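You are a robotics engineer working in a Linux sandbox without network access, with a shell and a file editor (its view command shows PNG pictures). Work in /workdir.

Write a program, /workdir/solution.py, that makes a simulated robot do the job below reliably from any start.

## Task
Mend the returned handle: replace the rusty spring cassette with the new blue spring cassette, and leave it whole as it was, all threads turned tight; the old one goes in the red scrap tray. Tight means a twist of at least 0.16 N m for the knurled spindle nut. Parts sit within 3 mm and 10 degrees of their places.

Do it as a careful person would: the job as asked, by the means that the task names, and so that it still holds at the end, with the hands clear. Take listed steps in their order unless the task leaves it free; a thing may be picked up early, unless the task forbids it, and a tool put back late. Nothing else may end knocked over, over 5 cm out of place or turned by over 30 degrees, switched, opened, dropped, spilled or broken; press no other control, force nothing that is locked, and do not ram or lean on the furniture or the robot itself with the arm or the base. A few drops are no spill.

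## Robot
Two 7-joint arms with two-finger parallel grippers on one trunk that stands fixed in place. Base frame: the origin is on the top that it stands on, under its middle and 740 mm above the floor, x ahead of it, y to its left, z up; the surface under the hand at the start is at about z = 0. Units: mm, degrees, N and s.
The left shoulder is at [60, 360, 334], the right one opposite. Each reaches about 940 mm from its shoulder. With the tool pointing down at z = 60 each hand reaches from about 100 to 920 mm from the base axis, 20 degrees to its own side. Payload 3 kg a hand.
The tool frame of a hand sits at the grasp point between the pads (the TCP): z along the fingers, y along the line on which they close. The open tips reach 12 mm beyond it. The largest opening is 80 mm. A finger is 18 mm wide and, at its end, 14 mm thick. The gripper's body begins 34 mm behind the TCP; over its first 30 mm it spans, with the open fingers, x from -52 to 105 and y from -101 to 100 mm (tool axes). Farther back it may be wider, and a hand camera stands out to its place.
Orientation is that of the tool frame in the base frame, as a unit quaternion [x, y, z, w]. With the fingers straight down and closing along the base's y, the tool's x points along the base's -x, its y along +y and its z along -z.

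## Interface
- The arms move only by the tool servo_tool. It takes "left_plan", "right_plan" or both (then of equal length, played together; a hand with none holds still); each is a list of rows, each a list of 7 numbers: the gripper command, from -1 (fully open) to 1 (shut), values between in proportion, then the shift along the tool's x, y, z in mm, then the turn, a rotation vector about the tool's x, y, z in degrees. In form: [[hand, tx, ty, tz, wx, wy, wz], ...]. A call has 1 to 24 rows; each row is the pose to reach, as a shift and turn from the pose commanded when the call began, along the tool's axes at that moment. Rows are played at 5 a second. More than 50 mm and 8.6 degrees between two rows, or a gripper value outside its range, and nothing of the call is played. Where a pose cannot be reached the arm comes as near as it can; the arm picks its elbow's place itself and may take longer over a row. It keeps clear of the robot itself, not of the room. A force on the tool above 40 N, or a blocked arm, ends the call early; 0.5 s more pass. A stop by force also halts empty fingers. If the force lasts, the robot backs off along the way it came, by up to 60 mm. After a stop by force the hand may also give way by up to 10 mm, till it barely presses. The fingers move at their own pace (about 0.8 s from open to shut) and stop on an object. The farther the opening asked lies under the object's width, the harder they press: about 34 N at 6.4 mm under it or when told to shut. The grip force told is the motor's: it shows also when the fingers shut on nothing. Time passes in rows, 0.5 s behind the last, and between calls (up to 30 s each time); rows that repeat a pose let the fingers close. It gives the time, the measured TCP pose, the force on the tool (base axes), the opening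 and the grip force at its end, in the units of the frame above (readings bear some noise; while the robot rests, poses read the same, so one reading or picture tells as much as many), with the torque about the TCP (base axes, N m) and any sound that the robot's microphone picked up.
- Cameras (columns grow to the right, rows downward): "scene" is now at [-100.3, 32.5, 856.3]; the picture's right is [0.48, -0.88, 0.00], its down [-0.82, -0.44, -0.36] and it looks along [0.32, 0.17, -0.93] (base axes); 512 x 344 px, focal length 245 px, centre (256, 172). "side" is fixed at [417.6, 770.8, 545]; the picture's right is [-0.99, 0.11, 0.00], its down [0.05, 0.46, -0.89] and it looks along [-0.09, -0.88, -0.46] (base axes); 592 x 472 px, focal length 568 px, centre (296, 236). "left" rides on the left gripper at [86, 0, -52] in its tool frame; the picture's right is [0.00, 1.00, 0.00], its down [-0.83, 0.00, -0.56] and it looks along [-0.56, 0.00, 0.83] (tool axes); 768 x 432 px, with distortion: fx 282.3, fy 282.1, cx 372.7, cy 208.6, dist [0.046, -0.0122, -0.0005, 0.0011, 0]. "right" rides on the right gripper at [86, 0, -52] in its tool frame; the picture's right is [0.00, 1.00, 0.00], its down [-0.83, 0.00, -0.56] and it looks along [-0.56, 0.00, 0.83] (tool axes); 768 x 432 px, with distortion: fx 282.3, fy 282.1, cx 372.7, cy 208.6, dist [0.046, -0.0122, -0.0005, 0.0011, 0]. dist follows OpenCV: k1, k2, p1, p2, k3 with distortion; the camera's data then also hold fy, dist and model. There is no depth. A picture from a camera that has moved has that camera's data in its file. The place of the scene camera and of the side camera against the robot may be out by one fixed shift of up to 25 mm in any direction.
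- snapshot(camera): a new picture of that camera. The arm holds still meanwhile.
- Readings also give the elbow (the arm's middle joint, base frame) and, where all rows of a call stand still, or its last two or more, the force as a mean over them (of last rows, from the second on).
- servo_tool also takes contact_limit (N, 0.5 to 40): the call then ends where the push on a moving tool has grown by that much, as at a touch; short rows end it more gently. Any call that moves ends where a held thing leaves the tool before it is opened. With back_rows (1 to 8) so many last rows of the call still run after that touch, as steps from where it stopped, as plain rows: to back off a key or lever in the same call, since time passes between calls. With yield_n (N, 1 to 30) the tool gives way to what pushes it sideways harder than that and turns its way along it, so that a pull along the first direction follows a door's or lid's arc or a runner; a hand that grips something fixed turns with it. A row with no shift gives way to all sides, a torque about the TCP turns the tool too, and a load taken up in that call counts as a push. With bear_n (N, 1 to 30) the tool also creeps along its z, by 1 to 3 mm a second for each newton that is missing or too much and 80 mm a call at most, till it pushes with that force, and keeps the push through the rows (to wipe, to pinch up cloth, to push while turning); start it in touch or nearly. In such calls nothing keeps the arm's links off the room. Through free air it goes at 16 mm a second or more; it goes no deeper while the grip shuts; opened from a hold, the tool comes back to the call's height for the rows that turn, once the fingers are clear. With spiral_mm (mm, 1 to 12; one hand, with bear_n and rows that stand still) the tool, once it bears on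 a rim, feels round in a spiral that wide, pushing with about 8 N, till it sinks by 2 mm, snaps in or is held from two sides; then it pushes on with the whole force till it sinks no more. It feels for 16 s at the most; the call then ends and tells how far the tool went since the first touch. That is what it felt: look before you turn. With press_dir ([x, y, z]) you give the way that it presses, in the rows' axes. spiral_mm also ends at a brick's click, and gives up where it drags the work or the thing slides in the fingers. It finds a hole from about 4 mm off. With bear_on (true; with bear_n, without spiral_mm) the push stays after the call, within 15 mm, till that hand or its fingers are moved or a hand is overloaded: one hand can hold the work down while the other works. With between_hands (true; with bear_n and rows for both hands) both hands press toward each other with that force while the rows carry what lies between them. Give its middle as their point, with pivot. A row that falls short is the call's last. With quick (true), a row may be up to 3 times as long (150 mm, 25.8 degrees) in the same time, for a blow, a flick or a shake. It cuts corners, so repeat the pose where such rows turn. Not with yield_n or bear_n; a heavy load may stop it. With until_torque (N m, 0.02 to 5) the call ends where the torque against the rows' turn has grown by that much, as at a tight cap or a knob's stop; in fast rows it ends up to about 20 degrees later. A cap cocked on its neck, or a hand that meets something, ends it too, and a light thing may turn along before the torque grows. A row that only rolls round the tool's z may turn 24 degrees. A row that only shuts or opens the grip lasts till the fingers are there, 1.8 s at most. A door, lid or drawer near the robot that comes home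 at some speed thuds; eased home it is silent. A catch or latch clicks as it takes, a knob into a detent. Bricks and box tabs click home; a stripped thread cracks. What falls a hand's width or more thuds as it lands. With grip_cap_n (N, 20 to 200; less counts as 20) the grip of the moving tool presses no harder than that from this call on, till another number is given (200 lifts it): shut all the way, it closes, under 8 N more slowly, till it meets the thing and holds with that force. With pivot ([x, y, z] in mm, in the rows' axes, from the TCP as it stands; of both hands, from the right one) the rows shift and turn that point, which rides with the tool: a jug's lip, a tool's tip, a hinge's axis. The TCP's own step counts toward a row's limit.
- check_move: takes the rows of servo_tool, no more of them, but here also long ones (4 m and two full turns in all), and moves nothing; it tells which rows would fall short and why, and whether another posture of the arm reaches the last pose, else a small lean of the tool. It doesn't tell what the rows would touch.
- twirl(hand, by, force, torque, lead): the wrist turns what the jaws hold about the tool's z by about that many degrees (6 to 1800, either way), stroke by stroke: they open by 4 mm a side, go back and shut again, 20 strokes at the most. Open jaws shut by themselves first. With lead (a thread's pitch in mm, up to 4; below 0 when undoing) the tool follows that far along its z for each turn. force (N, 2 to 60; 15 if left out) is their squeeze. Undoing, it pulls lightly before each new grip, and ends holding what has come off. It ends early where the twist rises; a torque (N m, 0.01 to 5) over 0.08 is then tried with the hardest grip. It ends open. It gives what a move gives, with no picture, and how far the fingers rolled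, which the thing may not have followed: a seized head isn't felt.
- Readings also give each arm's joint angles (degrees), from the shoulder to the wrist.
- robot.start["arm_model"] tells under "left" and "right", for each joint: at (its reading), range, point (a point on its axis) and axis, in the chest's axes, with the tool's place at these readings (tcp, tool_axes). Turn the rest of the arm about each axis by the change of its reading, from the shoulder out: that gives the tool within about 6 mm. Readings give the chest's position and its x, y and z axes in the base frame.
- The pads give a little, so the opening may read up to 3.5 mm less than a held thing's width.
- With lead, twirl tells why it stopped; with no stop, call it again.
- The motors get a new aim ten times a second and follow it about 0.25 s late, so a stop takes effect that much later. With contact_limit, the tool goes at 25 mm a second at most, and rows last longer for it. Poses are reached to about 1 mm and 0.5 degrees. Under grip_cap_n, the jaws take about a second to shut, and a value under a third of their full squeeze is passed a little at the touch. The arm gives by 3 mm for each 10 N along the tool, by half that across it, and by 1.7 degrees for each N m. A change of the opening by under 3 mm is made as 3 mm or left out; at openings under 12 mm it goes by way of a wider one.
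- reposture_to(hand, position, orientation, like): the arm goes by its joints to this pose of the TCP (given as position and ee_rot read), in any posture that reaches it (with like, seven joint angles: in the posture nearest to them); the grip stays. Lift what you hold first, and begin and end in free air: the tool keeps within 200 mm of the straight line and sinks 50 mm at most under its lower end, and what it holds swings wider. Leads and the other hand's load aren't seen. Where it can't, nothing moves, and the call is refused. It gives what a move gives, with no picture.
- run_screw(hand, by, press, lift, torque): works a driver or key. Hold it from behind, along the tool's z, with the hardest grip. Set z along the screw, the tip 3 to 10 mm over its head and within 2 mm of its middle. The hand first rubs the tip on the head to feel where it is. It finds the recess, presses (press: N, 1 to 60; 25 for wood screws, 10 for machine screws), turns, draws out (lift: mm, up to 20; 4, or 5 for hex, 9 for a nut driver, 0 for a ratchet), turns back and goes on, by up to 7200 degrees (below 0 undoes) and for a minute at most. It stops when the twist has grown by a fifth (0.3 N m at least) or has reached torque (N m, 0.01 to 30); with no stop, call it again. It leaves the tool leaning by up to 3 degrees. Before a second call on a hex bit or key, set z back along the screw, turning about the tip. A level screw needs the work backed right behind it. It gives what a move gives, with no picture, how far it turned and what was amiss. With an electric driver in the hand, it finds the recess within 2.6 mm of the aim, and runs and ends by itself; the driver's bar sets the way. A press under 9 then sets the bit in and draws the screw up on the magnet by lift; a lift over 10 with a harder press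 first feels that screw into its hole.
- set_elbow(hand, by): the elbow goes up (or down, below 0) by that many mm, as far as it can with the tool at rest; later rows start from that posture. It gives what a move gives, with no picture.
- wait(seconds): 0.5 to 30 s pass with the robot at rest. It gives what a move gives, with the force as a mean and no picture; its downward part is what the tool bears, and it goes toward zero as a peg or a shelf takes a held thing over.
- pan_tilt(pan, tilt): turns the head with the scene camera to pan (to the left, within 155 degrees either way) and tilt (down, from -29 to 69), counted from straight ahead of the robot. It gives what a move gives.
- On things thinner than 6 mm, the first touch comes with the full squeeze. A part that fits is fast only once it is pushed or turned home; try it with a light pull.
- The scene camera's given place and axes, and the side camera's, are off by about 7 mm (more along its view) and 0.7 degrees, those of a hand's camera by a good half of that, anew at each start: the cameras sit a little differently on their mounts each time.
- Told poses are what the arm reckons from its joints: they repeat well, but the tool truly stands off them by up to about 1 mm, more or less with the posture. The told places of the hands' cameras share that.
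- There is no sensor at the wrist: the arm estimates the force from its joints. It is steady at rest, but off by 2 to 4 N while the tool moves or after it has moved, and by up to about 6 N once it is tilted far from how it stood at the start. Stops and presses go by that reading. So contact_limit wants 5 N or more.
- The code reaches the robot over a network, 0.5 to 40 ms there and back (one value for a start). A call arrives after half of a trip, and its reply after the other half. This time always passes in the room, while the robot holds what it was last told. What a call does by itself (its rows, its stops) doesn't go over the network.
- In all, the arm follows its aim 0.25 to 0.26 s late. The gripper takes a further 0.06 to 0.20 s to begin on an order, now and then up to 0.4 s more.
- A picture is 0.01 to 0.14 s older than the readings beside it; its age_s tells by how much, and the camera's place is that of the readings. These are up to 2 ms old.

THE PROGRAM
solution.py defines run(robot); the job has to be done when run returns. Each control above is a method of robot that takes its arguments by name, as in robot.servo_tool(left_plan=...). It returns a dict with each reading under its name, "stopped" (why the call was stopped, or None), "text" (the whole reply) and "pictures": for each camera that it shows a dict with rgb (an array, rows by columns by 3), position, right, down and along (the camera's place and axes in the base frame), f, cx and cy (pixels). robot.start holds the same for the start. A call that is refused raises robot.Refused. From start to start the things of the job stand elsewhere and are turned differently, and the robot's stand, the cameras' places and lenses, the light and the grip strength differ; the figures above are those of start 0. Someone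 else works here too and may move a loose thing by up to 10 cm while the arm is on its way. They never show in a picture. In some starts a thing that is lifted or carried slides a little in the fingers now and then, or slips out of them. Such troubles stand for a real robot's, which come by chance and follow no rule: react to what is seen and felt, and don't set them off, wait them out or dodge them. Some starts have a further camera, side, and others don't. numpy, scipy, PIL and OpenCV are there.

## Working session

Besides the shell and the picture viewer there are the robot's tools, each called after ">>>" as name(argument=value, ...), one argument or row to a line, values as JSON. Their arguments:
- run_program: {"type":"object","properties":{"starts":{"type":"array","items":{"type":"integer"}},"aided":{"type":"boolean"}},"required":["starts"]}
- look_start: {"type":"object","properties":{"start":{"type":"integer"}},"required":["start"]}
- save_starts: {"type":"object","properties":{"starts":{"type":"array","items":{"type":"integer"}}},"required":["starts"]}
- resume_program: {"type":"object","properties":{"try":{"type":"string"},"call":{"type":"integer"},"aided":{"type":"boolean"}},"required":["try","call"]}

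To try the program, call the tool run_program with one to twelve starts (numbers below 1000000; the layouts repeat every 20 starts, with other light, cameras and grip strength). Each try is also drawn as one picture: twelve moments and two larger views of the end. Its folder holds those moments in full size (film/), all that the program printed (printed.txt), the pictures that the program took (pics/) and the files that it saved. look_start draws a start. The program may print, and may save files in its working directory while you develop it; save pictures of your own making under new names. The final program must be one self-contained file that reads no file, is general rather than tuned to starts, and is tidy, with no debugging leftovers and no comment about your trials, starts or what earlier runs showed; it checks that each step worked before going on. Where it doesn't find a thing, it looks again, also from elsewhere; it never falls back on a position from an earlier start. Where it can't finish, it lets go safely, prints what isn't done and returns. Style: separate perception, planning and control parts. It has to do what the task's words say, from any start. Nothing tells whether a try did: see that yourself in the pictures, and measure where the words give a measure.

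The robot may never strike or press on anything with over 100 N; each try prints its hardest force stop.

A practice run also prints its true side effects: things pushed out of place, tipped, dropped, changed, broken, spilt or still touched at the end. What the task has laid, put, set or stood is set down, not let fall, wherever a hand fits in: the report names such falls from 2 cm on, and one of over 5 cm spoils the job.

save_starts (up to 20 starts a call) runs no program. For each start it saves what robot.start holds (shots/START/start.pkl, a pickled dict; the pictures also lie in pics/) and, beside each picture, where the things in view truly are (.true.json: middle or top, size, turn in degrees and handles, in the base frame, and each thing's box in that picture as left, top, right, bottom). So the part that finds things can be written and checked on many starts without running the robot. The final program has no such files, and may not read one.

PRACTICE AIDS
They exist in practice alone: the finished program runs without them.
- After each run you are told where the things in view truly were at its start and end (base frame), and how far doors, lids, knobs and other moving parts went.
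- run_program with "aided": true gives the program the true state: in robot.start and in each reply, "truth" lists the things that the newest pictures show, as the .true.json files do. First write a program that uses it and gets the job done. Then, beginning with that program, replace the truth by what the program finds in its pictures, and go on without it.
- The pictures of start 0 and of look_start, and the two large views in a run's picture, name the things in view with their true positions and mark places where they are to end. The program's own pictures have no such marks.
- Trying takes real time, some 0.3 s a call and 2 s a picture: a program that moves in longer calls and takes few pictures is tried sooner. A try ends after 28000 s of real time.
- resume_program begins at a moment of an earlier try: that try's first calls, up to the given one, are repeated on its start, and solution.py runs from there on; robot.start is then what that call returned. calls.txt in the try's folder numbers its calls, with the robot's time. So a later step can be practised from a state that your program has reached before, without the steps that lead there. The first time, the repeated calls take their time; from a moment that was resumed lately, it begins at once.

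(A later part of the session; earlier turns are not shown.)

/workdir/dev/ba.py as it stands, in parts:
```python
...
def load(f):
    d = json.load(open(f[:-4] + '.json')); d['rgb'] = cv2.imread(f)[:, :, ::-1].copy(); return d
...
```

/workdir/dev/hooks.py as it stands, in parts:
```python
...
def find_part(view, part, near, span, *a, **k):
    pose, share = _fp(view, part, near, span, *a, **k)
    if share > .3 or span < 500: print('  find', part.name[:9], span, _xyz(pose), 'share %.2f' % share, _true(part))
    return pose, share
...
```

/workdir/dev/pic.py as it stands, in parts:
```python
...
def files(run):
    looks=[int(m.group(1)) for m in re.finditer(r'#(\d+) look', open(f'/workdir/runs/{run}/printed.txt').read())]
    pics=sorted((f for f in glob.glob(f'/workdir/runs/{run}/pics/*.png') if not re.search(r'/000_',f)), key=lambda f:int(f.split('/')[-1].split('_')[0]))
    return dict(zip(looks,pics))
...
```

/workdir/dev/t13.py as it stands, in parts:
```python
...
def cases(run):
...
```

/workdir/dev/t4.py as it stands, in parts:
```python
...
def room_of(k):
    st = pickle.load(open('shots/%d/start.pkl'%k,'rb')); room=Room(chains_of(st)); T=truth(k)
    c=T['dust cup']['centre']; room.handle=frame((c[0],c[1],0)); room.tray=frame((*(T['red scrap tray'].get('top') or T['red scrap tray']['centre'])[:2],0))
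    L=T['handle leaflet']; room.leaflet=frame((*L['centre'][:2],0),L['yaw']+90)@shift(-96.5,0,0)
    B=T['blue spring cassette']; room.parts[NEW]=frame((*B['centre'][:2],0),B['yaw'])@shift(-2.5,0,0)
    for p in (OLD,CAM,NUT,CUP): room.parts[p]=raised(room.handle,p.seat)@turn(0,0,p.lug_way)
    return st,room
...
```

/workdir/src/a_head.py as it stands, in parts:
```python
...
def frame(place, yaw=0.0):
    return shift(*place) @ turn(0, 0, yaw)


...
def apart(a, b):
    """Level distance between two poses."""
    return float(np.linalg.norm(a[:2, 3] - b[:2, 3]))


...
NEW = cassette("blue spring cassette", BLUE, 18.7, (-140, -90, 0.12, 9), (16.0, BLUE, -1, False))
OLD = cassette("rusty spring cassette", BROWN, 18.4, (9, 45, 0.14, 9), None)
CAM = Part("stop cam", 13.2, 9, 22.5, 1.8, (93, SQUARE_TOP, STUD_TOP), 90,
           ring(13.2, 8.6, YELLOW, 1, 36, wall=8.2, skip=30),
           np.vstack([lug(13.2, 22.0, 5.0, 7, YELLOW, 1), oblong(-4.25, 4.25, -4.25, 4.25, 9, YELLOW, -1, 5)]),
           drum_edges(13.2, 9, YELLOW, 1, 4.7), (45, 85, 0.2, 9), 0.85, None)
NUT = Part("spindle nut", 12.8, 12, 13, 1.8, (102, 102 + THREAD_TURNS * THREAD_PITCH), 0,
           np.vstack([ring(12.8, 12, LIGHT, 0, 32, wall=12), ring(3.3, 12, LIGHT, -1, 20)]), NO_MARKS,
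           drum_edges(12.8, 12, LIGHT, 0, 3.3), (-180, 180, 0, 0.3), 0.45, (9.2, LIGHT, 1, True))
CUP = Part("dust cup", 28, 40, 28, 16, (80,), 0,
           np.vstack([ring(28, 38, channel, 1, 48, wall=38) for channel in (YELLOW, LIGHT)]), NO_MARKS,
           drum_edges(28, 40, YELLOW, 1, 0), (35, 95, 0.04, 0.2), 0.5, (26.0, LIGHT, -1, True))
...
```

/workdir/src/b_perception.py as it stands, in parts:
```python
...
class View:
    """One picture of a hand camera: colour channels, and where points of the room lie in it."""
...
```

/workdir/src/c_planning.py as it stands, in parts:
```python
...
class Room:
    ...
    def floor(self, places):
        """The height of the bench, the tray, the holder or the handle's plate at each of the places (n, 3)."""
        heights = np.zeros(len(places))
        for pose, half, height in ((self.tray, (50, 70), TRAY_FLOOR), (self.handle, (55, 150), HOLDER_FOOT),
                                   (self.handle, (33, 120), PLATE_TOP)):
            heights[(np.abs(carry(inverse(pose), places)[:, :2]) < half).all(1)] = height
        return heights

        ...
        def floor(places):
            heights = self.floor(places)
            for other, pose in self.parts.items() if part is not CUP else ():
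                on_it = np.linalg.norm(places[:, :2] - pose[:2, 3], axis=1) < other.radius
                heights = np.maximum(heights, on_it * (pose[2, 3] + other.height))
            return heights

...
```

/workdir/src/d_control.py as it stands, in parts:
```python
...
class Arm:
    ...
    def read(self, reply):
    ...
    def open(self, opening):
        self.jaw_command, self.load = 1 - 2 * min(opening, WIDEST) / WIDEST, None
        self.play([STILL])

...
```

```bash
cd /workdir && sed -n 330,580p src/c_planning.py; cat dev/hooks.py; cat dev/drops.py
```

```text
        beside = [solid for solid in solids if top(solid) > tips + 2 - margin]
        gap = np.minimum(gap, gaps(beside, finger_balls, fingers[:, 3]))
        costs, postures = np.full(len(tools), np.inf), np.zeros((len(tools), 7))
        free = np.flatnonzero(gap > margin)
        for swivel in (0, -45, 45) if len(free) else ():
            low, low_slack = chain.solve(tools[free], chain.usual_postures(tools[free], swivel))
            high, high_slack = chain.solve(hovers[free], low)
            slack = np.where(np.abs(high - low).max(1) < 40, np.minimum(low_slack, high_slack), -1)
            least = np.minimum.reduce([gap[free]] + [gaps(solids, *chain.forearm(joints)) for joints in (low, high)])
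            cost = (np.maximum(0, 18 - slack) / 5) ** 2 + (np.maximum(0, 16 - least) / 5) ** 2 + abs(swivel) / 60
            cost += 5 * sum(np.abs(high - posture).max(1) < 20 for posture in self.shunned[side])
            cost[(slack < 5 + margin) | (least < margin)] = np.inf
            better = cost < costs[free]
            costs[free[better]], postures[free[better]] = cost[better], high[better]
        return costs, postures

    def sights(self, side, spot, distance, lean, start, taken=()):
        """Postures from which the camera looks at the spot from that far off.

        The handiest come first, and those with the camera near one of the places already taken last.
        """
        back = shift(*-(CAMERA_PLACE + distance * CAMERA_AXIS))
        yaws = EVERY_WAY if distance < 300 else np.array([0, -15, 15, -30, 30])
        tools = np.array([tool_pose(spot, yaw, lean) @ back for yaw in yaws])
        costs, postures = self.stances(side, tools, WIDEST, back=0)
        if distance < 300:
            lines = carry(tools, CAMERA_PLACE + np.outer(np.arange(0, distance - 20, 10), CAMERA_AXIS))
            costs += np.clip(10 - gaps(self.room.trunk() + self.room.furniture(), lines, 0), 0, 20) / 6
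        costs += np.abs(postures - start).max(1) / 200 if distance < 300 else np.abs(yaws) / 10
        cameras = carry(tools, CAMERA_PLACE[None])[:, 0]
        sameness = sum(np.maximum(0, 3 - np.linalg.norm(cameras - place, axis=1) / 50) for place in taken)
        return [postures[i] for i in np.argsort(costs + sameness) if costs[i] < 6]

    def onlooker(self, spot, side):
        """The arm that gets a close look at the spot from more sides; the given one unless it is much worse."""
        ways = {name: len(self.sights(name, spot, 200, 5, DRAWN_IN)) for name in OTHER}
        return side if ways[side] >= min(5, ways[OTHER[side]]) else OTHER[side]

    def calibration_postures(self, side, start):
        """Postures for close views of the handle from as many sides as the arm can."""
        spot = (self.room.handle @ shift(0, 30, PLATE_TOP))[:3, 3]
        slanted = sorted(self.sights(side, spot, 185, 0, start), key=lambda joints: joints[6])
        chosen = [slanted[i] for i in sorted(set(np.linspace(0, len(slanted) - 1, 4).astype(int))) if slanted]
        if chosen and abs(chosen[0][6] - start[6]) > abs(chosen[-1][6] - start[6]):
            chosen.reverse()
        return self.sights(side, spot, 200, STRAIGHT_DOWN - 4, start)[:1] + chosen

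    def spindle(self, part):
        yaws = [part.lug_way] if part.keyed else EVERY_WAY
        return Goal.among("spindle", [raised(self.room.handle, part.seat)], [0], yaws)

    def plate(self, part):
        """The nut's or the cam's waiting place on the handle's plate."""
        spot = self.room.handle @ shift(0, {NUT: 54, CAM: -58}[part], PLATE_TOP)
        return Goal.among("plate", [spot], [0], [part.lug_way] if part.keyed else EVERY_WAY)

    def tray(self, _part):
        offsets = grid(14, 28, 14)
        spots = [self.room.tray @ shift(x, y, TRAY_FLOOR) for x, y, _ in offsets]
        return Goal.among("tray", spots, np.linalg.norm(offsets, axis=1) / 20, EVERY_WAY[::2])

    def bench(self, part):
        """Free places on the bench, the roomy ones near the handle first."""
        room = self.room
        spots = grid(160, 400, 40) + [260, 0, 0]
        spots = spots[room.open_bench(spots, part.reach + 20, [part])]
        cramped = sum(~room.open_bench(spots, gap, [part]) for gap in (60, 75, 90))
        crowded = sum(np.linalg.norm(spots - pose[:3, 3], axis=1) < 170
                      for other, pose in room.parts.items() if other is not part and pose[2, 3] < 2)
        detour = sum(np.linalg.norm(spots - pose[:3, 3], axis=1)
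                     for pose in (room.handle, room.parts.get(part, room.handle)))
        shunned = sum(np.linalg.norm(spots - place, axis=1) < 70 for place in self.shunned_places)
        costs = detour / 300 + 0.5 * cramped + 2 * crowded + 4 * shunned
        return Goal.among("bench", [shift(*spot) for spot in spots], costs, EVERY_WAY[::2])

    def rest(self, part, grip):
        """Places on the bench where the part, however it is held, comes down as nearly flat as the hand allows."""
        pose = min((tool_pose((0, 0, 0), 0, lean) @ inverse(grip) for lean in range(-20, 41, 5)), key=tilt)
        pose = raised(shift(*-part.middle(pose)) @ pose, part.middle_height(pose[2, 2]))
        bench = self.bench(part)
        return Goal(bench.places @ pose, bench.costs + (tilt(pose) / 25) ** 2, "rest")

    @staticmethod
    def grips(part, lean=0, lug_free=False, yaws=EVERY_WAY):
        """Tool poses in the part's frame, with their costs. In the handle the fingers must keep off the lug."""
        off_square = np.abs(wrap(2 * yaws)) / 2 * part.keyed
        usable = (off_square <= 30) | lug_free
        tips = part.rise + 9 * np.sin(np.radians(abs(lean)))
        grips = [tool_pose((0, 0, tips + 3), yaw, lean) @ shift(0, 0, -9) for yaw in yaws[usable]]
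        return np.array(grips), abs(lean) / 10 + 0.4 * np.minimum(off_square[usable] / 30, 2) ** 2

    def best_place(self, side, part, grip, goal, start=None):
        """Where in the goal the arm best puts the part with that grip: cost, the part's pose, posture above it.

        With a posture to start from, the part is in the hand already, a little off the plan; then less room will do.
        """
        best, order, margin = (np.inf, None, None), np.argsort(goal.costs), CLOSEST if start is None else 1.0
        for batch in np.array_split(order, len(order) // 200 + 1):
            if goal.costs[batch[0]] >= best[0]:
                break
            costs, postures = self.stances(side, goal.places[batch] @ grip, part.opening, part, margin=margin)
            costs += goal.costs[batch] + (0 if start is None else np.abs(postures - start).max(1) / 200)
            if costs.min() < best[0]:
                best = costs.min(), goal.places[batch[costs.argmin()]], postures[costs.argmin()]
        return best

    def direct_leg(self, side, part, goal):
        """The best way in which the arm takes the part from where it lies to the goal; None if it can't."""
        stacked = part in self.room.stacked()
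        leans = (0,) if goal.kind == "spindle" or (stacked and part is not OLD) else LEANS
        lug_free = not (goal.kind == "spindle" or stacked)
        best, least = None, np.inf
        for way, lean in itertools.product((0, -1, 1) if lug_free else (0,), leans):
            if SWEEP * abs(way) + abs(lean) / 10 + goal.costs.min() >= least:
                continue
            grips, costs = self.grips(part, lean, lug_free, np.arange(0, 360, 5) if way else EVERY_WAY)
            opening = WIDEST if way else part.opening
            toward_lug = -way * grips[:, 0, 1]
            asides = way * (opening / 2 - 3.5 - np.maximum(part.radius, (part.reach + 1) * toward_lug))
            tools = self.room.parts[part] @ grips @ np.array([shift(0, aside, 0) for aside in asides])
            costs = costs + SWEEP * abs(way) + self.stances(side, tools, opening, part)[0]
            for i in np.argsort(costs)[:len(costs) if len(goal.places) == 1 else 1]:
                if costs[i] + goal.costs.min() < least:
                    cost = costs[i] + self.best_place(side, part, grips[i], goal)[0]
                    if cost < least:
                        best, least = Leg(side, grips[i], asides[i], opening, goal, cost), cost
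        return best

    def righting_leg(self, side, part):
        """The best way in which the arm lays down a part that leans or stands on its rim; None if it can't.

        The jaws go across its width, so that the hand can tip it; where they don't fit in, across its faces.
        """
        pose, options = self.room.parts[part], []
        height = part.middle_height(pose[2, 2])
        yaws = range(0, 360, 90 if tilt(pose) > 35 else 30)
        for yaw, lean, play in itertools.product(yaws, range(-30, 61, 10), (18, 8)):
            by_faces = yaw % 180 == 90 and tilt(pose) > 35
            depth = 6 * np.cos(np.radians(lean)) + 9 * np.sin(np.radians(abs(lean)))
            if depth < height - 1 and not (by_faces and tilt(pose) < 75):
                middle = part.middle(pose) + [0, 0, by_faces * part.radius / 2]
                tool = tool_pose(middle, bearing(pose[:3, 2]) + yaw, lean) @ shift(0, 0, -6)
                opening = min(WIDEST, (part.height if by_faces else 2 * part.reach) + play)
                cost = self.stances(side, tool[None], opening, part)[0][0] + 2 * (play < 10) + (yaw % 180 > 0)
                options.append((cost, inverse(pose) @ tool, opening))
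        best, least = None, np.inf
        for cost, grip, opening in sorted(options, key=lambda option: option[0]):
            goal = self.rest(part, grip)
            if cost + goal.costs.min() < least - 0.5:
                cost += self.best_place(side, part, grip, goal)[0]
                if cost < least:
                    best, least = Leg(side, grip, 0.0, opening, goal, cost), cost
        return best

    def handover(self, sides, part, goal):
        """The places on the bench from which one of the arms can take the part on to the goal."""
        grips, grip_costs = self.grips(part)
        bench, onward = self.bench(part), np.inf
        for side in sides:
            costs = grip_costs + [self.best_place(side, part, grip, goal)[0] for grip in grips]
            if np.isfinite(costs.min()):
                there = self.stances(side, bench.places @ grips[costs.argmin()], part.opening, part)[0]
                onward = np.minimum(onward, there + costs.min())
        costs = bench.costs + 2 * onward
        return Goal(bench.places[np.isfinite(costs)], costs[np.isfinite(costs)])

    def next_leg(self, part, goal, fitter):
        """The next carry toward the goal. Only the arm called fitter works on the spindle."""
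        def cheapest(legs):
            return min(filter(None, legs), key=lambda leg: leg.cost + 3 * (leg.side != fitter), default=None)

        def best(sides, goal):
            return cheapest(self.direct_leg(side, part, goal) for side in sides if len(goal.places))

        room = self.room
        takers = [fitter] if part in room.stacked() else list(room.chains)
        bringers = [fitter] if goal.kind == "spindle" else list(room.chains)
        if tilt(room.parts[part]) > 1:
            return cheapest(self.righting_leg(side, part) for side in takers)
        if part in room.upside_down or part in room.fallen and goal.kind == "spindle":
            return best(takers, self.bench(part))
        direct = best([side for side in takers if side in bringers], goal)
        if direct and direct.cost < RELAY + 2:
            return direct
        relay = best(takers, self.handover(bringers, part, goal))
        return direct if direct and (relay is None or direct.cost < relay.cost + RELAY) else relay

    def meeting(self, giver, part, grip):
        """How the giver passes an upside down part to the other hand, in the air and with the jaws crossed.

        Returns the new grip, and for each arm its tool pose and the posture from which it goes there.
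        """
        toward_giver = np.sign(self.room.chains[giver].shoulder[1])
        places = np.array([shift(*MEETING) @ turn(-90 * toward_giver, 0, 0) @ turn(0, 0, roll) for roll in EVERY_WAY])
        places = np.vstack([places, places])
        yaws = heading(part.flip @ grip) + np.repeat([-90, 90], len(EVERY_WAY))
        grips = self.grips(part, 0, True, yaws)[0]
        tools = {giver: places @ grip, OTHER[giver]: places @ part.flip @ grips}
        stances = {side: self.stances(side, tools[side], WIDEST) for side in tools}
        costs = sum(costs for costs, _ in stances.values())
        best = costs.argmin()
        if np.isinf(costs[best]):
            raise Trouble(f"the hands can't meet to turn the {part.name} over")
        return grips[best], {side: (tools[side][best], stances[side][1][best]) for side in tools}

    def fitter(self):
        """The arm that stands better to the whole length of the handle."""
        tools = np.vstack([self.room.handle @ shift(0, y, 120) @ self.grips(NUT)[0] for y in (-90, 0, 90)])
        return min(self.room.chains, key=lambda side: np.minimum(self.stances(side, tools, 50)[0], 5).mean())

    def route(self, side, start, goal, opening, load=None):
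        """Postures that lead from one to the other, clear of the room; None if there are none.

        If no way keeps well clear of the robot too, that is left to the robot, which guards itself.
        """
        room, ends = self.room, np.array([start, goal])
        things = room.furniture() + room.loose([])
        for solids in (things + room.trunk() + room.parked_arm(side), things):
            wanted = min(20.0, self.clearance(side, ends, opening, solids, load).min() - 2)
            best, widest = None, min(CLOSEST, wanted)
            for way in self.detours(room.chains[side], ends):
                stops = [start] + way + [goal]
                path = [np.linspace(a, b, int(np.abs(b - a).max() / 3) + 2) for a, b in zip(stops, stops[1:])]
                gap = self.clearance(side, np.vstack(path), opening, solids, load).min()
                if gap >= wanted:
                    return stops[1:]
                if gap > widest:
                    best, widest = stops[1:], gap
            if best is not None:
                return best
        return None

    @staticmethod
    def detours(chain, ends):
        """Lists of postures to pass between the two ends, the plain ones first."""
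        tools, lifts = chain.forward(ends)[0], []
        for height, outward in itertools.product((150, 200, 260, 330, 400), (0, 90)):
            lifted = tools.copy()
            lifted[:, 2, 3] = np.maximum(tools[:, 2, 3], height)
            lifted[:, 0, 3] += outward * (tools[:, 0, 3] < 200)
            joints, slack = chain.solve(lifted, ends.clip(chain.low + 12, chain.high - 12))
            useful = (slack > 2) & (np.abs(lifted - tools).max((1, 2)) > 10) & (np.abs(joints - ends).max(1) < 70)
            lifts.append([[joints[i]] * int(useful[i]) for i in (0, 1)])
        drawn_in = [chain.drawn_in(joints) for joints in ends]
        for middle in ([], drawn_in[:1], drawn_in[1:], drawn_in):
            for leaving, arriving in [([], [])] + lifts:
                yield leaving + middle + arriving


# ---- dev hooks ----
import time as _time
np.set_printoptions(suppress=True, linewidth=220, precision=2)
_S = dict(n=0, truth={}, t=0)
def _xyz(p): return '(%.1f %.1f %.1f y%.1f t%.1f)' % (*p[:3, 3], heading(p), tilt(p))
def _extra(rep):
    skip = ('time_s', 'left_', 'right_', 'chest', 'head pan', 'right joints', 'left joints')
    s = ' | '.join(l for l in rep['text'].split('\n') if not l.startswith(skip))
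    for a, b in (('the force on the tool changed by as much as was asked', 'TOUCH'), ("; the commanded pose now lies on the row's line, as far along as the tool got", ''),
                 ('; the commanded pose is now the measured one', ''), ('stopped in row ', 'row'), (' (left hand):', ''), (' (right hand):', ''),
                 ('it sank and bears again, or is held from two sides', 'SANK'), (' tool went since the first touch', '')):
        s = s.replace(a, b)
    return s[:200]
class _Spy:
    def __init__(self, robot): self.r = robot; self.start = robot.start; self.Refused = robot.Refused
    def __getattr__(self, control):
        def f(**a):
            side = a.get('hand') or a.get('camera') or ('left' if 'left_plan' in a else 'right')
            try: rep = getattr(self.r, control)(**a)
            except self.Refused as e:
                print('   REFUSED', control, side, np.round(a.get('position', 0)), np.round(a.get('like', 0)), e); raise
            _S['n'] += 1
            if control == 'snapshot':
                _S['truth'] = {t['name']: t for t in rep.get('truth', [])}
                print('   #%d look' % _S['n'], side, {n[:4]: (t['centre'], t['yaw'], t['tilt']) for n, t in _S['truth'].items() if n.split()[-1] in ('cassette', 'cam', 'nut', 'cup') and abs(t['tilt']) > 2} or '')
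                return rep
            pose = shift(*rep[side + '_position']); pose[:3, :3] = Rotation.from_quat(rep[side + '_ee_rot']).as_matrix(); q = np.array(rep[side + '_joint angles'])
            opts = ' '.join('%s=%g' % (k[:6], v) for k, v in a.items() if k not in ('left_plan', 'right_plan', 'hand', 'position', 'orientation', 'like'))
            rows = a.get(side + '_plan')
            print('   #%d %.0fs %s %s %s %s%s f%s op%.1f/%.0f %s' % (_S['n'], rep['time_s'], side[0], control[:5] + (str(len(rows)) if rows else ''), opts, _xyz(pose @ turn(0, 180, 0)),
                  ' q' + str(np.round(q).astype(int).tolist()).replace(' ', '') if control != 'servo_tool' else '', str(np.round(rep[side + '_wrist_force']).astype(int).tolist()).replace(' ', ''), rep[side + '_opening'], rep[side + '_finger_force'], ('T%.2f ' % rep[side + '_torque'][2] if abs(rep[side + '_torque'][2]) > 0.12 else '') + _extra(rep)),
                  ('dq %.0f' % np.abs(q - a['like']).max()) if 'like' in a else '')
            return rep
        return f
def _true(part):
    for n, t in _S['truth'].items():
        if part.name in n: return 'TRUE %s y%s t%s' % (t['centre'], t['yaw'], t['tilt'])
    return ''
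_fp = find_part
def find_part(view, part, near, span, *a, **k):
    pose, share = _fp(view, part, near, span, *a, **k)
    if share > .3 or span < 500: print('  find', part.name[:9], span, _xyz(pose), 'share %.2f' % share, _true(part))
    return pose, share
_fs = find_on_spindle
def find_on_spindle(view, part, handle):
    pose, share = _fs(view, part, handle)
    print('  spindle', part.name[:9], _xyz(pose), 'dz %.1f' % (pose[2, 3] - part.seat), 'share %.2f' % share, _true(part)); return pose, share
_ff = find_fallen
_CASES = []
def find_fallen(views, part, places, floor):
    r = _ff(views, part, places, floor); close = _S.get('inspecting', False); room = _S['job'].room
    t = [t for n, t in _S['truth'].items() if part.name in n]
    _CASES.append(dict(part=part.name, close=close, views=[(v.n, v.me) for v in views], places=places.astype(np.float32) if close else None, true=t[0] if t else None,
                       handle=room.handle, tray=room.tray, leaflet=room.leaflet, parts={p.name: q for p, q in room.parts.items()}))
    print('  INSPECT' if close else '  fallen', part.name[:9], len(views), ' | '.join('%.2f (%.0f %.0f %.0f) t%.0f b%.0f' % (sc, *part.middle(l), tilt(l), bearing(l[:3, 2])) for l, sc in r[:2 if close else 3]), _true(part)); return r
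_insp = Job.inspect
def _insp2(self, *a):
    _S['inspecting'] = True
    try: return _insp(self, *a)
    finally: _S['inspecting'] = False
Job.inspect = _insp2
_look = Arm.look
def _look2(self):
    v = _look(self); v.n, v.me = _S['n'], self.mount_error.copy(); return v
Arm.look = _look2
_init = Job.__init__
def _init2(self, robot): _init(self, robot); _S['job'] = self
Job.__init__ = _init2
_un = unchanged
def unchanged(pairs, points):
    r = _un(pairs, points)
    if pairs:
        t = [t['centre'] for n, t in _S['truth'].items() if 'nut' in n or 'cam' in n]
        def vals(p):
            o, n = (np.array([v.sample(v.project(p + grid(8, 8, 4)), LIGHT) for v in vs]) for vs in zip(*pairs)); return ','.join('%.0f/%.0f' % (100 * a, 100 * b) for a, b in zip((n - o).std(1), o.std(1)))
        print('  UNCHANGED %.2f' % r.mean(), 'foot %.2f plate %.2f' % tuple(r[points[:, 2] == z + 10].mean() if (points[:, 2] == z + 10).any() else -1 for z in (8, 80)), [(p, vals(np.array(p, float)), bool(_un(pairs, np.array([p], float))[0])) for p in t])
    return r
_ud = upside_down
def upside_down(view, part, pose):
    r = _ud(view, part, pose)
    if r: print('  UPSIDE DOWN', part.name[:9], _true(part))
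    return r
_cal = calibrate
def calibrate(views, handle):
    r = _cal(views, handle); print('  calibrate', len(views), r[0], _xyz(handle), '->', _xyz(r[1]), 'share %.2f' % r[2]); return r
for _n in ('find_handle', 'find_tray', 'find_leaflet'):
    def _w(f, n):
        def g(*a):
            r = f(*a); print('  ' + n, None if r is None else _xyz(r)); return r
        return g
    globals()[_n] = _w(globals()[_n], _n)
_nl = Planner.next_leg
def _next(self, part, goal, fitter):
    t = _time.process_time(); leg = _nl(self, part, goal, fitter)
    print('  leg', part.name[:9], leg and (leg.side, _xyz(leg.tool(self.room.parts[part]) @ turn(0, 180, 0)), 'aside %.0f' % leg.aside, 'direct' if leg.goal is goal else 'relay' if leg.goal.kind != 'rest' else 'righting, to tilt %.0f' % tilt(leg.goal.places[0]), 'cost %.1f' % leg.cost), '%.1fs' % (_time.process_time() - t)); return leg
Planner.next_leg = _next
_run = run
def run(robot):
    try: _run(_Spy(robot))
    except Exception:
        import traceback; print(traceback.format_exc())
    finally:
        import pickle; pickle.dump(_CASES, open('cases.pkl', 'wb')); print('.' * 2600)
_steps = Job.steps
def _steps2(self):
    def w(f):
        def g():
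            try: f()
            except Trouble: raise
            except Exception:
                import traceback; print(traceback.format_exc()); raise
        return g
    return [(n, w(f)) for n, f in _steps(self)]
Job.steps = _steps2


# ---- dev: forced drops ----
_D = dict(rng=None, count={}, goal=None)
DROP_LIMIT = {'dust cup': 1, 'spindle nut': 1, 'stop cam': 1, 'rusty spring cassette': 1, 'blue spring cassette': 1}
_take0, _lift0 = Job.take, Job.lift
def _take(self, part, leg):
    if _D['rng'] is None: _D['rng'] = np.random.default_rng(int(abs(self.room.handle[:2, 3].sum()) * 1000))
    key = part.name, leg.goal.kind == 'spindle'
    n = _D['count'].get(key, 0); _D['want'] = n < DROP_LIMIT[part.name] and leg.goal.kind != 'aside'; _D['goal'] = leg.goal
    _D['count'][key] = n + 1
    _take0(self, part, leg)
    if not _D['want']: return
    arm, rng, chain = self.arm, _D['rng'], self.room.chains[self.arm.side]
    grip = arm.load.grip
    _, place, posture = self.planner.best_place(arm.side, part, grip, leg.goal, arm.joints)
    if place is None: return
    above = raised(place @ grip, part.play + min(36, CARRY_HEIGHT - place[2, 3]))
    way = self.planner.route(arm.side, arm.joints, chain.solve(above[None], posture[None])[0][0], arm.opening, arm.load.balls)
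    if way is None: return
    stops = [arm.joints] + way
    poses = chain.forward(np.vstack([np.linspace(a, b, 200) for a, b in zip(stops, stops[1:])]))[0]
    rows = [poses[0]]
    for p in poses:
        d = inverse(rows[-1]) @ p
        if np.linalg.norm(d[:3, 3]) > (10 if len(rows) < 2 or part in (NUT, CAM) else 20) or np.linalg.norm(rotation_vector(d)) > 7: rows.append(p)
    rows = rows[1:22]
    if len(rows) < 2: return
    k = int(rng.integers(0, min(len(rows), 14)))
    if leg.goal.kind == 'spindle' and len(rows) < 21: k = int(rng.integers(max(0, len(rows) - 10), len(rows)))
    rows = rows[:k + 3]
    steps = [inverse(arm.aim) @ r for r in rows]
    op = 1 - 2 * min(part.opening, WIDEST) / WIDEST
    plan = [[1.0 if i < k else op, *s[:3, 3], *rotation_vector(s)] for i, s in enumerate(steps)]
    arm.load = None; arm.jaw_command = op
    arm.call('servo_tool', **{arm.side + '_plan': np.array(plan).tolist()}); arm.aim = arm.pose
    print('DROP', part.name, 'at', _xyz(rows[k] @ inverse(grip)), 'rel', (rows[k][:2, 3] - self.room.handle[:2, 3]).round())
    _D['report'] = part
    raise Mishap('forced drop')
Job.take = _take
_search0 = Job.search
def _search(self, part, *a, **k):
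    try: return _search0(self, part, *a, **k)
    finally:
        if _D.get('report') is part:
            _D['report'] = None; h = self.room.handle[:3, 3]
            t = [t for n, t in _S['truth'].items() if part.name in n]
            print('LANDED', part.name, t and ((np.array(t[0]['centre']) - h).round(), 'tilt', t[0]['tilt']), 'found', part in self.room.parts and ((self.room.parts[part][:3, 3] - h).round(), round(tilt(self.room.parts[part]))))
Job.search = _search
```

```bash
cd /workdir && ls dev; ls; cat dev/t36.py; echo ----; cat dev/t38.py; echo ---; cat dev/sum.sh; cat dev/f.sh; ls runs 2>/dev/null | tail -5
```

```text
ba.py
base.py
crop.py
drops.py
ds.sh
e1.py
e10.py
e11.py
e12.py
e13.py
e15.py
e2.py
e3.py
e4.py
e5.py
e6.py
e7.py
e8.py
e9.py
ed.py
f.sh
fix1.npy
hooks.py
kin.py
lg.sh
m2.py
m3.py
m4.py
meas.py
mk.sh
mont.py
pic.py
slips.py
sum.sh
t1.py
t10.py
t11.py
t12.py
t13.py
t14.py
t15.py
t16.py
t17.py
t18.py
t2.py
t20.py
t21.py
t22.py
t23.py
t24.py
t25.py
t26.py
t27.py
t28.py
t29.py
t3.py
t30.py
t31.py
t32.py
t33.py
t34.py
t35.py
t36.py
t37.py
t38.py
t4.py
t4all.sh
t5.py
t6.py
t7.py
t8.py
t9.py
tp.py
unused.py
x1.py
x2.py
x3.py
__pycache__
bak
dev
pics
runs
shots
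solution.py
src
start0
v
# rusty finder with darkness mixed into the channel
exec(open('/workdir/dev/t13.py').read().split("if __name__")[0])
KS=[(0,0),(0,.3),(.3,0),(.3,.3),(.2,.3)]; rows=[]; import dataclasses
for run in sorted(r.split('/')[-1] for a in sys.argv[2:] for r in glob.glob('/workdir/runs/'+a+'*')):
    for run,n,kind,part,pose,share,true,f,me,handle in cases(run):
        m=re.search(r'TRUE \[(\S+), (\S+), (\S+)\] y(\S+) t(\S+)',true)
        if part is not OLD or not m: continue
        t=np.array(m.groups(),float); T=frame((t[0],t[1],pose[2,3]),t[3])@shift(-2.5,0,0)
        there=apart(T,pose)<8 and t[4]<2
        v=View(load(f),me); base=v.channels[...,BROWN].copy(); res=[]
        for k in KS:
            v.channels[...,BROWN]=base-k[0]*v.channels[...,LIGHT]; part=dataclasses.replace(OLD,rings=ring(18.7-k[1],13,BROWN,1,48,wall=13,skip=18))
            p2,s2=find_part(v,part,pose,12) if kind=='find' else find_on_spindle(v,part,handle)
            res.append((s2,apart(p2,T),abs(wrap(heading(p2)-t[3]))))
        rows.append((('spindle' if kind!='find' else 'tray' if pose[2,3]>2 else 'bench')+('' if there else ' absent'),run,n,np.array(res)))
for g in sorted(set(r[0] for r in rows)):
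    R=np.array([r[3] for r in rows if r[0]==g]); print(g,len(R))
    for i,k in enumerate(KS): print('   k',k,'share',np.percentile(R[:,i,0],[0,10,50,100]),'err',np.percentile(R[:,i,1],[50,90,100]),'yaw',np.percentile(R[:,i,2],[50,90,100]))
----
import sys; sys.path.insert(0,'/workdir/dev')
exec(open('/workdir/dev/t4.py').read().split("if __name__")[0]); from pic import files
run='039_start100'; F=files(run)
for c in pickle.load(open(f'runs/{run}/cases.pkl','rb')):
    if c['close'] and 'blue' in c['part']:
        for n,me in c['views']:
            v=View(load(F[n]),me); p,s=find_part(v,NEW,frame((-56,-111.5,0)),15)
            print(n,xyz(p),round(s,2),'lie at true %.2f at found %.2f'%tuple(lie_scores(v,NEW,np.array([[-56,-111.5,6.5,0,0,1],[*p[:2,3],6.5,0,0,1]]),0.8)))
st,room=room_of(0); P=Planner(room); fit=P.fitter(); print(fit)
room.parts={CUP:frame((300,-320,0)),OLD:frame((183,212,4)),NUT:P.plate(NUT).places[0],CAM:P.plate(CAM).places[0],NEW:frame((-56,-111.5,0),37)}
room.make_way(room.parts[NEW][:3,3]); leg=P.next_leg(NEW,P.spindle(NEW),fit); print(leg and (leg.side,desc(leg.tool(room.parts[NEW])),leg.aside,leg.cost))
st,room=room_of(13); P=Planner(room); fit=P.fitter(); print(fit,xyz(room.leaflet))
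room.parts.pop(CUP); room.parts[CUP]=frame((420,120,0)); room.parts[OLD]=frame((305,160,4)); room.parts[NEW]=raised(room.handle,80)
room.parts[NUT]=frame((462,-269,12.8),78)@turn(0,90,0)@shift(0,0,-6); room.fallen.add(NUT); room.make_way(room.parts[NUT][:3,3])
for side in OTHER:
    pose=room.parts[NUT]
    for yaw in range(0,360,90):
        tools=np.array([tool_pose(NUT.middle(pose)+[0,0,6.4*(yaw%180==90)],78+yaw,lean)@shift(0,0,-6) for lean in range(-30,61,10)])
        print(side,yaw,P.stances(side,tools,20 if yaw%180==90 else 34,NUT)[0].round(1))
    print(P.righting_leg(side,NUT) is not None)
---
#!/bin/bash
# sum.sh RUNPREFIX
cd /workdir; for d in $(ls -d runs/$1_* | sort -V); do echo "== $d done $(grep -c ^Done $d/printed.txt) calls $(wc -l < $d/calls.txt) relays $(grep -c "'relay'" $d/printed.txt)"; awk '/#[0-9]+ /{match($0,/#[0-9]+/); n=substr($0,RSTART,RLENGTH)} /Trying again|Stopped|REFUSED|Traceback|Error|look (left|right) \{/{print "   " n, $0}' $d/printed.txt | sed 's/ Trying again.//; s/ spring cassette//' | cut -c1-170 | head -${2:-12}; done
f () 
{ 
    grep -v "^\.\.\.\." runs/$1/printed.txt | awk -v a=$2 -v b=$3 '/#[0-9]+ /{match($0,/#[0-9]+/); n=substr($0,RSTART+1,RLENGTH-1)+0} n>=a && n<=b' | grep -Ev "${4:-zzzz}" | cut -c1-${5:-175}
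}
f "$@"
039_start117
039_start118
039_start93
039_start94
039_start96
```

```bash
cd /workdir && cat dev/t4.py | head -60; cat dev/pic.py | head -30; ls runs/*/cases.pkl | wc -l; ls -d runs/*/cases.pkl | sed 's/_start.*//' | uniq -c
```

```text
exec(open('/workdir/dev/tp.py').read())
def truth(k):
    T={}
    for f in glob.glob('shots/%d/pics/*.true.json'%k):
        for t in json.load(open(f))['things']: T[t['name']]=t
    return T
def room_of(k):
    st = pickle.load(open('shots/%d/start.pkl'%k,'rb')); room=Room(chains_of(st)); T=truth(k)
    c=T['dust cup']['centre']; room.handle=frame((c[0],c[1],0)); room.tray=frame((*(T['red scrap tray'].get('top') or T['red scrap tray']['centre'])[:2],0))
    L=T['handle leaflet']; room.leaflet=frame((*L['centre'][:2],0),L['yaw']+90)@shift(-96.5,0,0)
    B=T['blue spring cassette']; room.parts[NEW]=frame((*B['centre'][:2],0),B['yaw'])@shift(-2.5,0,0)
    for p in (OLD,CAM,NUT,CUP): room.parts[p]=raised(room.handle,p.seat)@turn(0,0,p.lug_way)
    return st,room
def desc(T): return '(%.0f,%.0f,%.0f y%.0f l%.0f)'%(*T[:3,3],wrap(heading(T)+180),tilt(T))
if __name__=='__main__':
  for k in map(int,sys.argv[1:]):
    st,room=room_of(k); P=Planner(room); t=time.time(); fit=P.fitter(); print('==',k,fit,xyz(room.handle),'leaf',xyz(room.leaflet), 'new',xyz(room.parts[NEW]))
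    for part,goal in [(CUP,P.bench),(NUT,P.plate),(CAM,P.plate),(OLD,P.tray),(NEW,P.spindle),(CAM,P.spindle),(NUT,P.spindle),(CUP,P.spindle)]:
        g=goal(part)
        for n in range(3):
            t=time.time(); room.make_way(room.parts[part][:3,3]); leg=P.next_leg(part,g,fit)
            if leg is None: print('   NONE',part.name); break
            src=leg.tool(room.parts[part]); c,q=P.stances(leg.side,src[None],leg.opening,part)
            c2,place,q2=P.best_place(leg.side,part,leg.grip,leg.goal,q[0]); room.parts.pop(part)
            way=P.route(leg.side,q[0],q2,part.opening); room.parts[part]=place
            if part in (NEW,OLD,CUP) or leg.cost>1 or way is None: print('   %-5s %-5s %.1f'%(part.name[:5],leg.side,leg.cost),desc(src),round(leg.aside),'->',desc(place@leg.grip),q[0].round(),q2.round(),'hops',way and len(way),'%.1fs'%(time.time()-t))
            if leg.goal is g: break
# pic.py cols scale run:call ... -> v/a.png ; call = hook number
import sys, glob, re, cv2, numpy as np
def files(run):
    looks=[int(m.group(1)) for m in re.finditer(r'#(\d+) look', open(f'/workdir/runs/{run}/printed.txt').read())]
    pics=sorted((f for f in glob.glob(f'/workdir/runs/{run}/pics/*.png') if not re.search(r'/000_',f)), key=lambda f:int(f.split('/')[-1].split('_')[0]))
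    return dict(zip(looks,pics))
if __name__=='__main__':
    cols,scale=int(sys.argv[1]),float(sys.argv[2]); ims=[]
    for a in sys.argv[3:]:
        run,calls=a.split(':')
        for c in calls.split(','):
            im=cv2.resize(cv2.imread(files(run)[int(c)]),None,fx=scale,fy=scale,interpolation=cv2.INTER_AREA)
            cv2.putText(im,run+':'+c,(4,14),0,.45,(0,255,255),1); ims.append(im)
    h,w=ims[0].shape[:2]; W=np.zeros((h*((len(ims)+cols-1)//cols),w*cols,3),np.uint8)
    for n,i in enumerate(ims): W[n//cols*h:n//cols*h+h,n%cols*w:n%cols*w+w]=i
    cv2.imwrite('/workdir/v/a.png',W)
68
      1 runs/030
     10 runs/031
      2 runs/032
      6 runs/033
     10 runs/034
     12 runs/035
     12 runs/036
      3 runs/038
     12 runs/039
```

```bash
cd /workdir && cat > dev/t39.py <<'EOF'
import sys; sys.path.insert(0,'/workdir/dev')
exec(open('/workdir/dev/t4.py').read().split("if __name__")[0]); from pic import files
PARTS={p.name:p for p in (NEW,OLD,CAM,NUT,CUP)}
st,room=room_of(0)
for f in sorted(glob.glob('runs/*/cases.pkl')):
    run=f.split('/')[1]; F=files(run)
    for c in pickle.load(open(f,'rb')):
        if not c['close'] or c.get('places') is None or not len(c['places']): continue
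        part=PARTS[c['part']]; room.handle,room.tray,room.leaflet=c['handle'],c['tray'],c['leaflet']; room.parts={PARTS[n]:q for n,q in c['parts'].items()}
        pl=c['places'].astype(float); near=(pl.min(0)+pl.max(0))/2; t=c['true']
        views=[View(load(F[n]),me) for n,me in c['views']]
        flat=frame((*near[:2],room.floor(near[None])[0]))
        fits=[find_part(v,part,flat,12) for v in views]
        d=None if t is None else np.linalg.norm(np.array(t['centre'][:2])-near[:2])
        print(run,part.name[:9],'near',near.round(),'z',flat[2,3],'true',t and (t['centre'],t['tilt']),'d %.0f'%(d if d is not None else -1),'shares',np.round([s for _,s in fits],2),'spread %.1f'%max(apart(a,b) for a,_ in fits for b,_ in fits))
EOF
time python3 dev/t39.py > /tmp/t39.txt; wc -l /tmp/t39.txt; grep -v "spindle n" /tmp/t39.txt | cut -c1-170 | sed 's/_start/_/' | head -90
```

```text
190 /tmp/t39.txt
033_0 dust cup near [200. -69.  99.] z 80.0 true ([200.0, -70.0, 101.0], 0) d 1 shares [0.51 0.88 0.78] spread 1.9
033_0 dust cup near [ 415. -118.    4.] z 0.0 true ([200.0, -70.0, 101.0], 0) d 220 shares [0.16 0.19 0.22] spread 9.0
033_0 dust cup near [186. 699.   4.] z 0.0 true ([200.0, -70.0, 101.0], 0) d 769 shares [0.02 0.02 0.  ] spread 21.2
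033_0 dust cup near [206. 704.   4.] z 0.0 true ([200.0, -70.0, 101.0], 0) d 775 shares [0.04 0.01 0.04] spread 26.2
033_0 stop cam near [ 201. -121.   84.] z 80.0 true ([203.0, -115.0, 86.0], 6) d 7 shares [0.62 0.74 0.74] spread 2.0
033_0 stop cam near [199.  -1.  90.] z 80.0 true ([203.0, -115.0, 86.0], 6) d 114 shares [0.23 0.34 0.3 ] spread 12.9
033_0 stop cam near [215.  54.  48.] z 8.0 true ([203.0, -115.0, 86.0], 6) d 170 shares [0.22 0.16 0.14] spread 14.1
033_0 stop cam near [ 233. -111.   48.] z 8.0 true ([203.0, -115.0, 86.0], 6) d 31 shares [0.16 0.01 0.  ] spread 21.3
033_0 stop cam near [ 233. -151.   48.] z 8.0 true ([203.0, -115.0, 86.0], 6) d 47 shares [0.2  0.15 0.22] spread 18.5
033_0 stop cam near [191. -89.  99.] z 80.0 true ([203.0, -115.0, 86.0], 6) d 28 shares [0.22 0.32 0.28] spread 26.9
033_0 stop cam near [162.  32.  48.] z 8.0 true ([203.0, -115.0, 86.0], 6) d 153 shares [0.2  0.23 0.24] spread 8.4
033_0 stop cam near [161.  -8.  48.] z 8.0 true ([203.0, -115.0, 86.0], 6) d 114 shares [0.15 0.22 0.18] spread 18.2
033_0 stop cam near [402. 136.   4.] z 0.0 true None d -1 shares [0.23 0.26 0.24] spread 6.7
033_0 stop cam near [223. 697.   4.] z 0.0 true None d -1 shares [0.03 0.07 0.01] spread 19.9
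033_0 stop cam near [224. 716.   4.] z 0.0 true None d -1 shares [0.05 0.01 0.07] spread 11.7
033_0 stop cam near [120. 722.   4.] z 0.0 true None d -1 shares [0.03 0.04 0.01] spread 16.8
033_0 rusty spr near [287.  77.   4.] z 0.0 true ([292.0, 78.0, 7.0], 0) d 5 shares [0.96 0.83 0.84] spread 0.6
033_0 blue spri near [  98. -162.    4.] z 0.0 true ([102.0, -159.0, 7.0], 0) d 5 shares [0.95 0.93 0.89] spread 0.6
033_0 blue spri near [  76. -162.    4.] z 0.0 true ([80.0, -160.0, 7.0], 0) d 5 shares [0.93 0.91 0.94] spread 0.4
033_0 blue spri near [ 243. -214.    8.] z 8.0 true ([238.0, -207.0, 17.0], 0) d 9 shares [0.71 0.94 0.91] spread 1.7
033_0 blue spri near [259. 397.   4.] z 0.0 true ([261.0, 398.0, 7.0], 0) d 2 shares [0.94 0.87 0.84] spread 0.8
033_0 stop cam near [ 200. -118.   84.] z 80.0 true ([202.0, -112.0, 86.0], 6) d 7 shares [0.89 0.65 0.81] spread 1.4
033_0 stop cam near [217.  55.  48.] z 8.0 true ([202.0, -112.0, 86.0], 6) d 168 shares [0.19 0.15 0.18] spread 14.4
033_0 stop cam near [ 232. -107.   48.] z 80.0 true ([202.0, -112.0, 86.0], 6) d 30 shares [0.19 0.26 0.28] spread 9.7
033_0 stop cam near [ 202. -108.   84.] z 80.0 true ([202.0, -112.0, 86.0], 6) d 4 shares [0.76 0.8  0.88] spread 1.3
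033_0 stop cam near [ 233. -149.   48.] z 8.0 true ([202.0, -112.0, 86.0], 6) d 48 shares [0.22 0.05 0.14] spread 7.5
033_0 stop cam near [ 151. -106.   44.] z 8.0 true ([202.0, -112.0, 86.0], 6) d 51 shares [0.09 0.01 0.04] spread 34.8
033_0 stop cam near [403. 136.   4.] z 0.0 true ([202.0, -112.0, 86.0], 6) d 320 shares [0.18 0.23 0.23] spread 6.6
033_0 stop cam near [193.   5.  90.] z 80.0 true ([202.0, -112.0, 86.0], 6) d 117 shares [0.24 0.23 0.27] spread 5.8
033_0 stop cam near [ 222. -699.    4.] z 0.0 true ([202.0, -112.0, 86.0], 6) d 587 shares [0.   0.08 0.08] spread 10.9
033_0 stop cam near [ 240. -706.    4.] z 0.0 true ([202.0, -112.0, 86.0], 6) d 595 shares [0.03 0.   0.  ] spread 9.1
033_10 stop cam near [211. -58.  84.] z 80.0 true ([215.0, -51.0, 87.0], 10) d 8 shares [1.   0.55 0.66] spread 1.5
033_10 stop cam near [200.  48.  90.] z 80.0 true ([215.0, -51.0, 87.0], 10) d 100 shares [0.22 0.24 0.26] spread 7.4
033_10 stop cam near [250. -65.   8.] z 8.0 true ([215.0, -51.0, 87.0], 10) d 37 shares [0.09 0.   0.  ] spread 28.6
033_10 stop cam near [246. -25.  44.] z 8.0 true ([215.0, -51.0, 87.0], 10) d 40 shares [0.08 0.03 0.  ] spread 22.4
033_10 stop cam near [163.  33.  48.] z 8.0 true ([215.0, -51.0, 87.0], 10) d 99 shares [0.15 0.19 0.22] spread 2.9
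033_10 stop cam near [232.  14.  48.] z 80.0 true ([215.0, -51.0, 87.0], 10) d 68 shares [0.14 0.12 0.11] spread 21.4
033_10 stop cam near [223. 703.   4.] z 0.0 true None d -1 shares [0.07 0.   0.  ] spread 23.2
033_10 stop cam near [222. 724.   4.] z 0.0 true None d -1 shares [0.   0.   0.03] spread 14.4
033_10 stop cam near [199. 692.   4.] z 0.0 true None d -1 shares [0.04 0.   0.  ] spread 28.4
033_14 dust cup near [380. 243.   4.] z 0.0 true ([381.0, 243.0, 20.0], 0) d 1 shares [1.   0.81 0.88] spread 0.5
033_17 dust cup near [ 161. -117.    4.] z 0.0 true ([163.0, -118.0, 20.0], 0) d 2 shares [1.   0.67 0.74] spread 0.6
033_17 dust cup near [201. 706.   4.] z 0.0 true ([163.0, -118.0, 20.0], 0) d 825 shares [0.05 0.   0.  ] spread 19.6
033_17 dust cup near [181. 709.   4.] z 0.0 true ([163.0, -118.0, 20.0], 0) d 827 shares [0.06 0.06 0.05] spread 23.4
033_17 stop cam near [249. -74.  84.] z 80.0 true ([251.0, -69.0, 86.0], 5) d 5 shares [0.68 0.76 0.82] spread 1.1
033_17 stop cam near [221. 100.  48.] z 8.0 true ([251.0, -69.0, 86.0], 5) d 172 shares [0.27 0.19 0.22] spread 16.0
033_17 stop cam near [281.  70.  48.] z 80.0 true ([251.0, -69.0, 86.0], 5) d 142 shares [0.23 0.16 0.24] spread 8.0
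033_17 stop cam near [289.  -3.  48.] z 8.0 true ([251.0, -69.0, 86.0], 5) d 76 shares [0. 0. 0.] spread 21.9
033_17 stop cam near [283.  18.  48.] z 8.0 true ([251.0, -69.0, 86.0], 5) d 93 shares [0.22 0.   0.  ] spread 27.9
033_17 stop cam near [295.  14.  44.] z 8.0 true ([251.0, -69.0, 86.0], 5) d 94 shares [0.07 0.   0.08] spread 21.0
033_17 stop cam near [238. 703.   4.] z 0.0 true None d -1 shares [0. 0. 0.] spread 8.9
033_17 stop cam near [238. 720.   4.] z 0.0 true None d -1 shares [0. 0. 0.] spread 20.9
033_17 stop cam near [217. 692.   4.] z 0.0 true None d -1 shares [0. 0. 0.] spread 4.2
033_17 rusty spr near [373. -81.   4.] z 0.0 true None d -1 shares [1.   0.87 0.96] spread 0.4
033_3 dust cup near [ 270. -271.    4.] z 0.0 true None d -1 shares [0.99 0.92 0.82] spread 1.6
033_3 dust cup near [140. 120.   4.] z 0.0 true ([141.0, 120.0, 20.0], 0) d 1 shares [0.97 0.69 0.74] spread 0.4
033_3 stop cam near [ 298. -112.   84.] z 80.0 true ([299.0, -107.0, 92.0], 25) d 5 shares [0.78 0.66 0.57] spread 5.3
033_3 stop cam near [ 264. -317.    4.] z 0.0 true ([268.0, -318.0, 5.0], 0) d 5 shares [0.41 0.82 0.88] spread 1.4
033_3 stop cam near [ 274. -320.    4.] z 0.0 true ([268.0, -318.0, 5.0], 0) d 7 shares [0.28 0.8  0.73] spread 9.3
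033_3 stop cam near [ 249. -701.    4.] z 0.0 true ([268.0, -318.0, 5.0], 0) d 383 shares [0. 0. 0.] spread 19.7
033_3 stop cam near [ 273. -712.    4.] z 0.0 true ([268.0, -318.0, 5.0], 0) d 394 shares [0.01 0.   0.  ] spread 7.0
033_3 stop cam near [ 255. -308.    4.] z 0.0 true ([268.0, -318.0, 5.0], 0) d 16 shares [0.35 0.82 0.72] spread 8.2
033_3 stop cam near [302.  -3.  90.] z 80.0 true None d -1 shares [0.27 0.28 0.31] spread 2.9
033_3 stop cam near [302. -33.  90.] z 80.0 true ([268.0, -318.0, 5.0], 0) d 287 shares [0.16 0.23 0.15] spread 24.6
033_3 stop cam near [335.  -0.  48.] z 8.0 true None d -1 shares [0.22 0.07 0.12] spread 6.5
033_3 stop cam near [348. -45.  44.] z 8.0 true ([268.0, -318.0, 5.0], 0) d 284 shares [0.14 0.   0.  ] spread 23.8
033_3 stop cam near [288.   7.  90.] z 80.0 true None d -1 shares [0.28 0.2  0.27] spread 7.2
033_3 stop cam near [248. 695.   4.] z 0.0 true None d -1 shares [0.   0.04 0.  ] spread 31.9
033_3 stop cam near [115. 684.   4.] z 0.0 true None d -1 shares [0. 0. 0.] spread 10.6
033_3 stop cam near [248. 719.   4.] z 0.0 true None d -1 shares [0. 0. 0.] spread 15.9
033_7 dust cup near [ 224. -155.    4.] z 0.0 true ([227.0, -156.0, 26.0], 165) d 3 shares [0.72 0.82 0.44] spread 9.7
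033_7 dust cup near [341.   6.  44.] z 8.0 true ([227.0, -156.0, 26.0], 165) d 198 shares [0.04 0.06 0.06] spread 29.8
033_7 stop cam near [381. -61.   4.] z 0.0 true None d -1 shares [0.92 0.74 0.74] spread 0.5
034_22 rusty spr near [299. 399.   4.] z 0.0 true ([302.0, 401.0, 7.0], 0) d 4 shares [0.85 0.48 0.57] spread 1.4
034_24 stop cam near [304. -85.  84.] z 80.0 true ([302.0, -80.0, 85.0], 0) d 5 shares [0.66 0.76 0.59] spread 0.9
034_24 stop cam near [299.  48.  90.] z 80.0 true ([302.0, -80.0, 85.0], 0) d 128 shares [0.24 0.24 0.23] spread 4.6
034_24 stop cam near [303. -76.  84.] z 80.0 true ([302.0, -80.0, 85.0], 0) d 4 shares [0.59 0.72 0.65] spread 0.7
034_24 stop cam near [338.  69.  48.] z 8.0 true ([302.0, -80.0, 85.0], 0) d 153 shares [0.14 0.14 0.22] spread 10.0
034_24 stop cam near [358. -98.   8.] z 0.0 true ([302.0, -80.0, 85.0], 0) d 59 shares [0.14 0.   0.  ] spread 27.6
034_24 stop cam near [302. -93.  84.] z 80.0 true ([302.0, -80.0, 85.0], 0) d 13 shares [0.92 0.77 0.59] spread 0.7
034_24 stop cam near [302. -84.  84.] z 80.0 true ([300.0, -80.0, 85.0], 0) d 5 shares [0.51 0.74 0.66] spread 0.7
034_24 stop cam near [299.  47.  90.] z 80.0 true ([300.0, -80.0, 85.0], 0) d 127 shares [0.22 0.19 0.27] spread 4.7
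034_24 stop cam near [338.  69.  48.] z 8.0 true ([300.0, -80.0, 85.0], 0) d 153 shares [0.09 0.18 0.2 ] spread 22.3
034_24 stop cam near [353. -94.   8.] z 8.0 true ([300.0, -80.0, 85.0], 0) d 55 shares [0.22 0.09 0.15] spread 10.7
034_24 stop cam near [356. -32.   8.] z 0.0 true ([300.0, -80.0, 85.0], 0) d 74 shares [0. 0. 0.] spread 17.8
034_24 stop cam near [344.  16.  44.] z 8.0 true ([300.0, -80.0, 85.0], 0) d 106 shares [0.   0.   0.01] spread 14.5
034_24 stop cam near [288.  55.  90.] z 80.0 true ([300.0, -80.0, 85.0], 0) d 136 shares [0.23 0.26 0.19] spread 5.0
034_24 stop cam near [ 269. -683.    4.] z 0.0 true None d -1 shares [0. 0. 0.] spread 13.5
034_24 stop cam near [251. 705.   4.] z 0.0 true None d -1 shares [0. 0. 0.] spread 24.3
034_24 stop cam near [251. 723.   4.] z 0.0 true None d -1 shares [0. 0. 0.] spread 28.0
real	1m2.246s
user	1m1.235s
sys	0m0.509s
```

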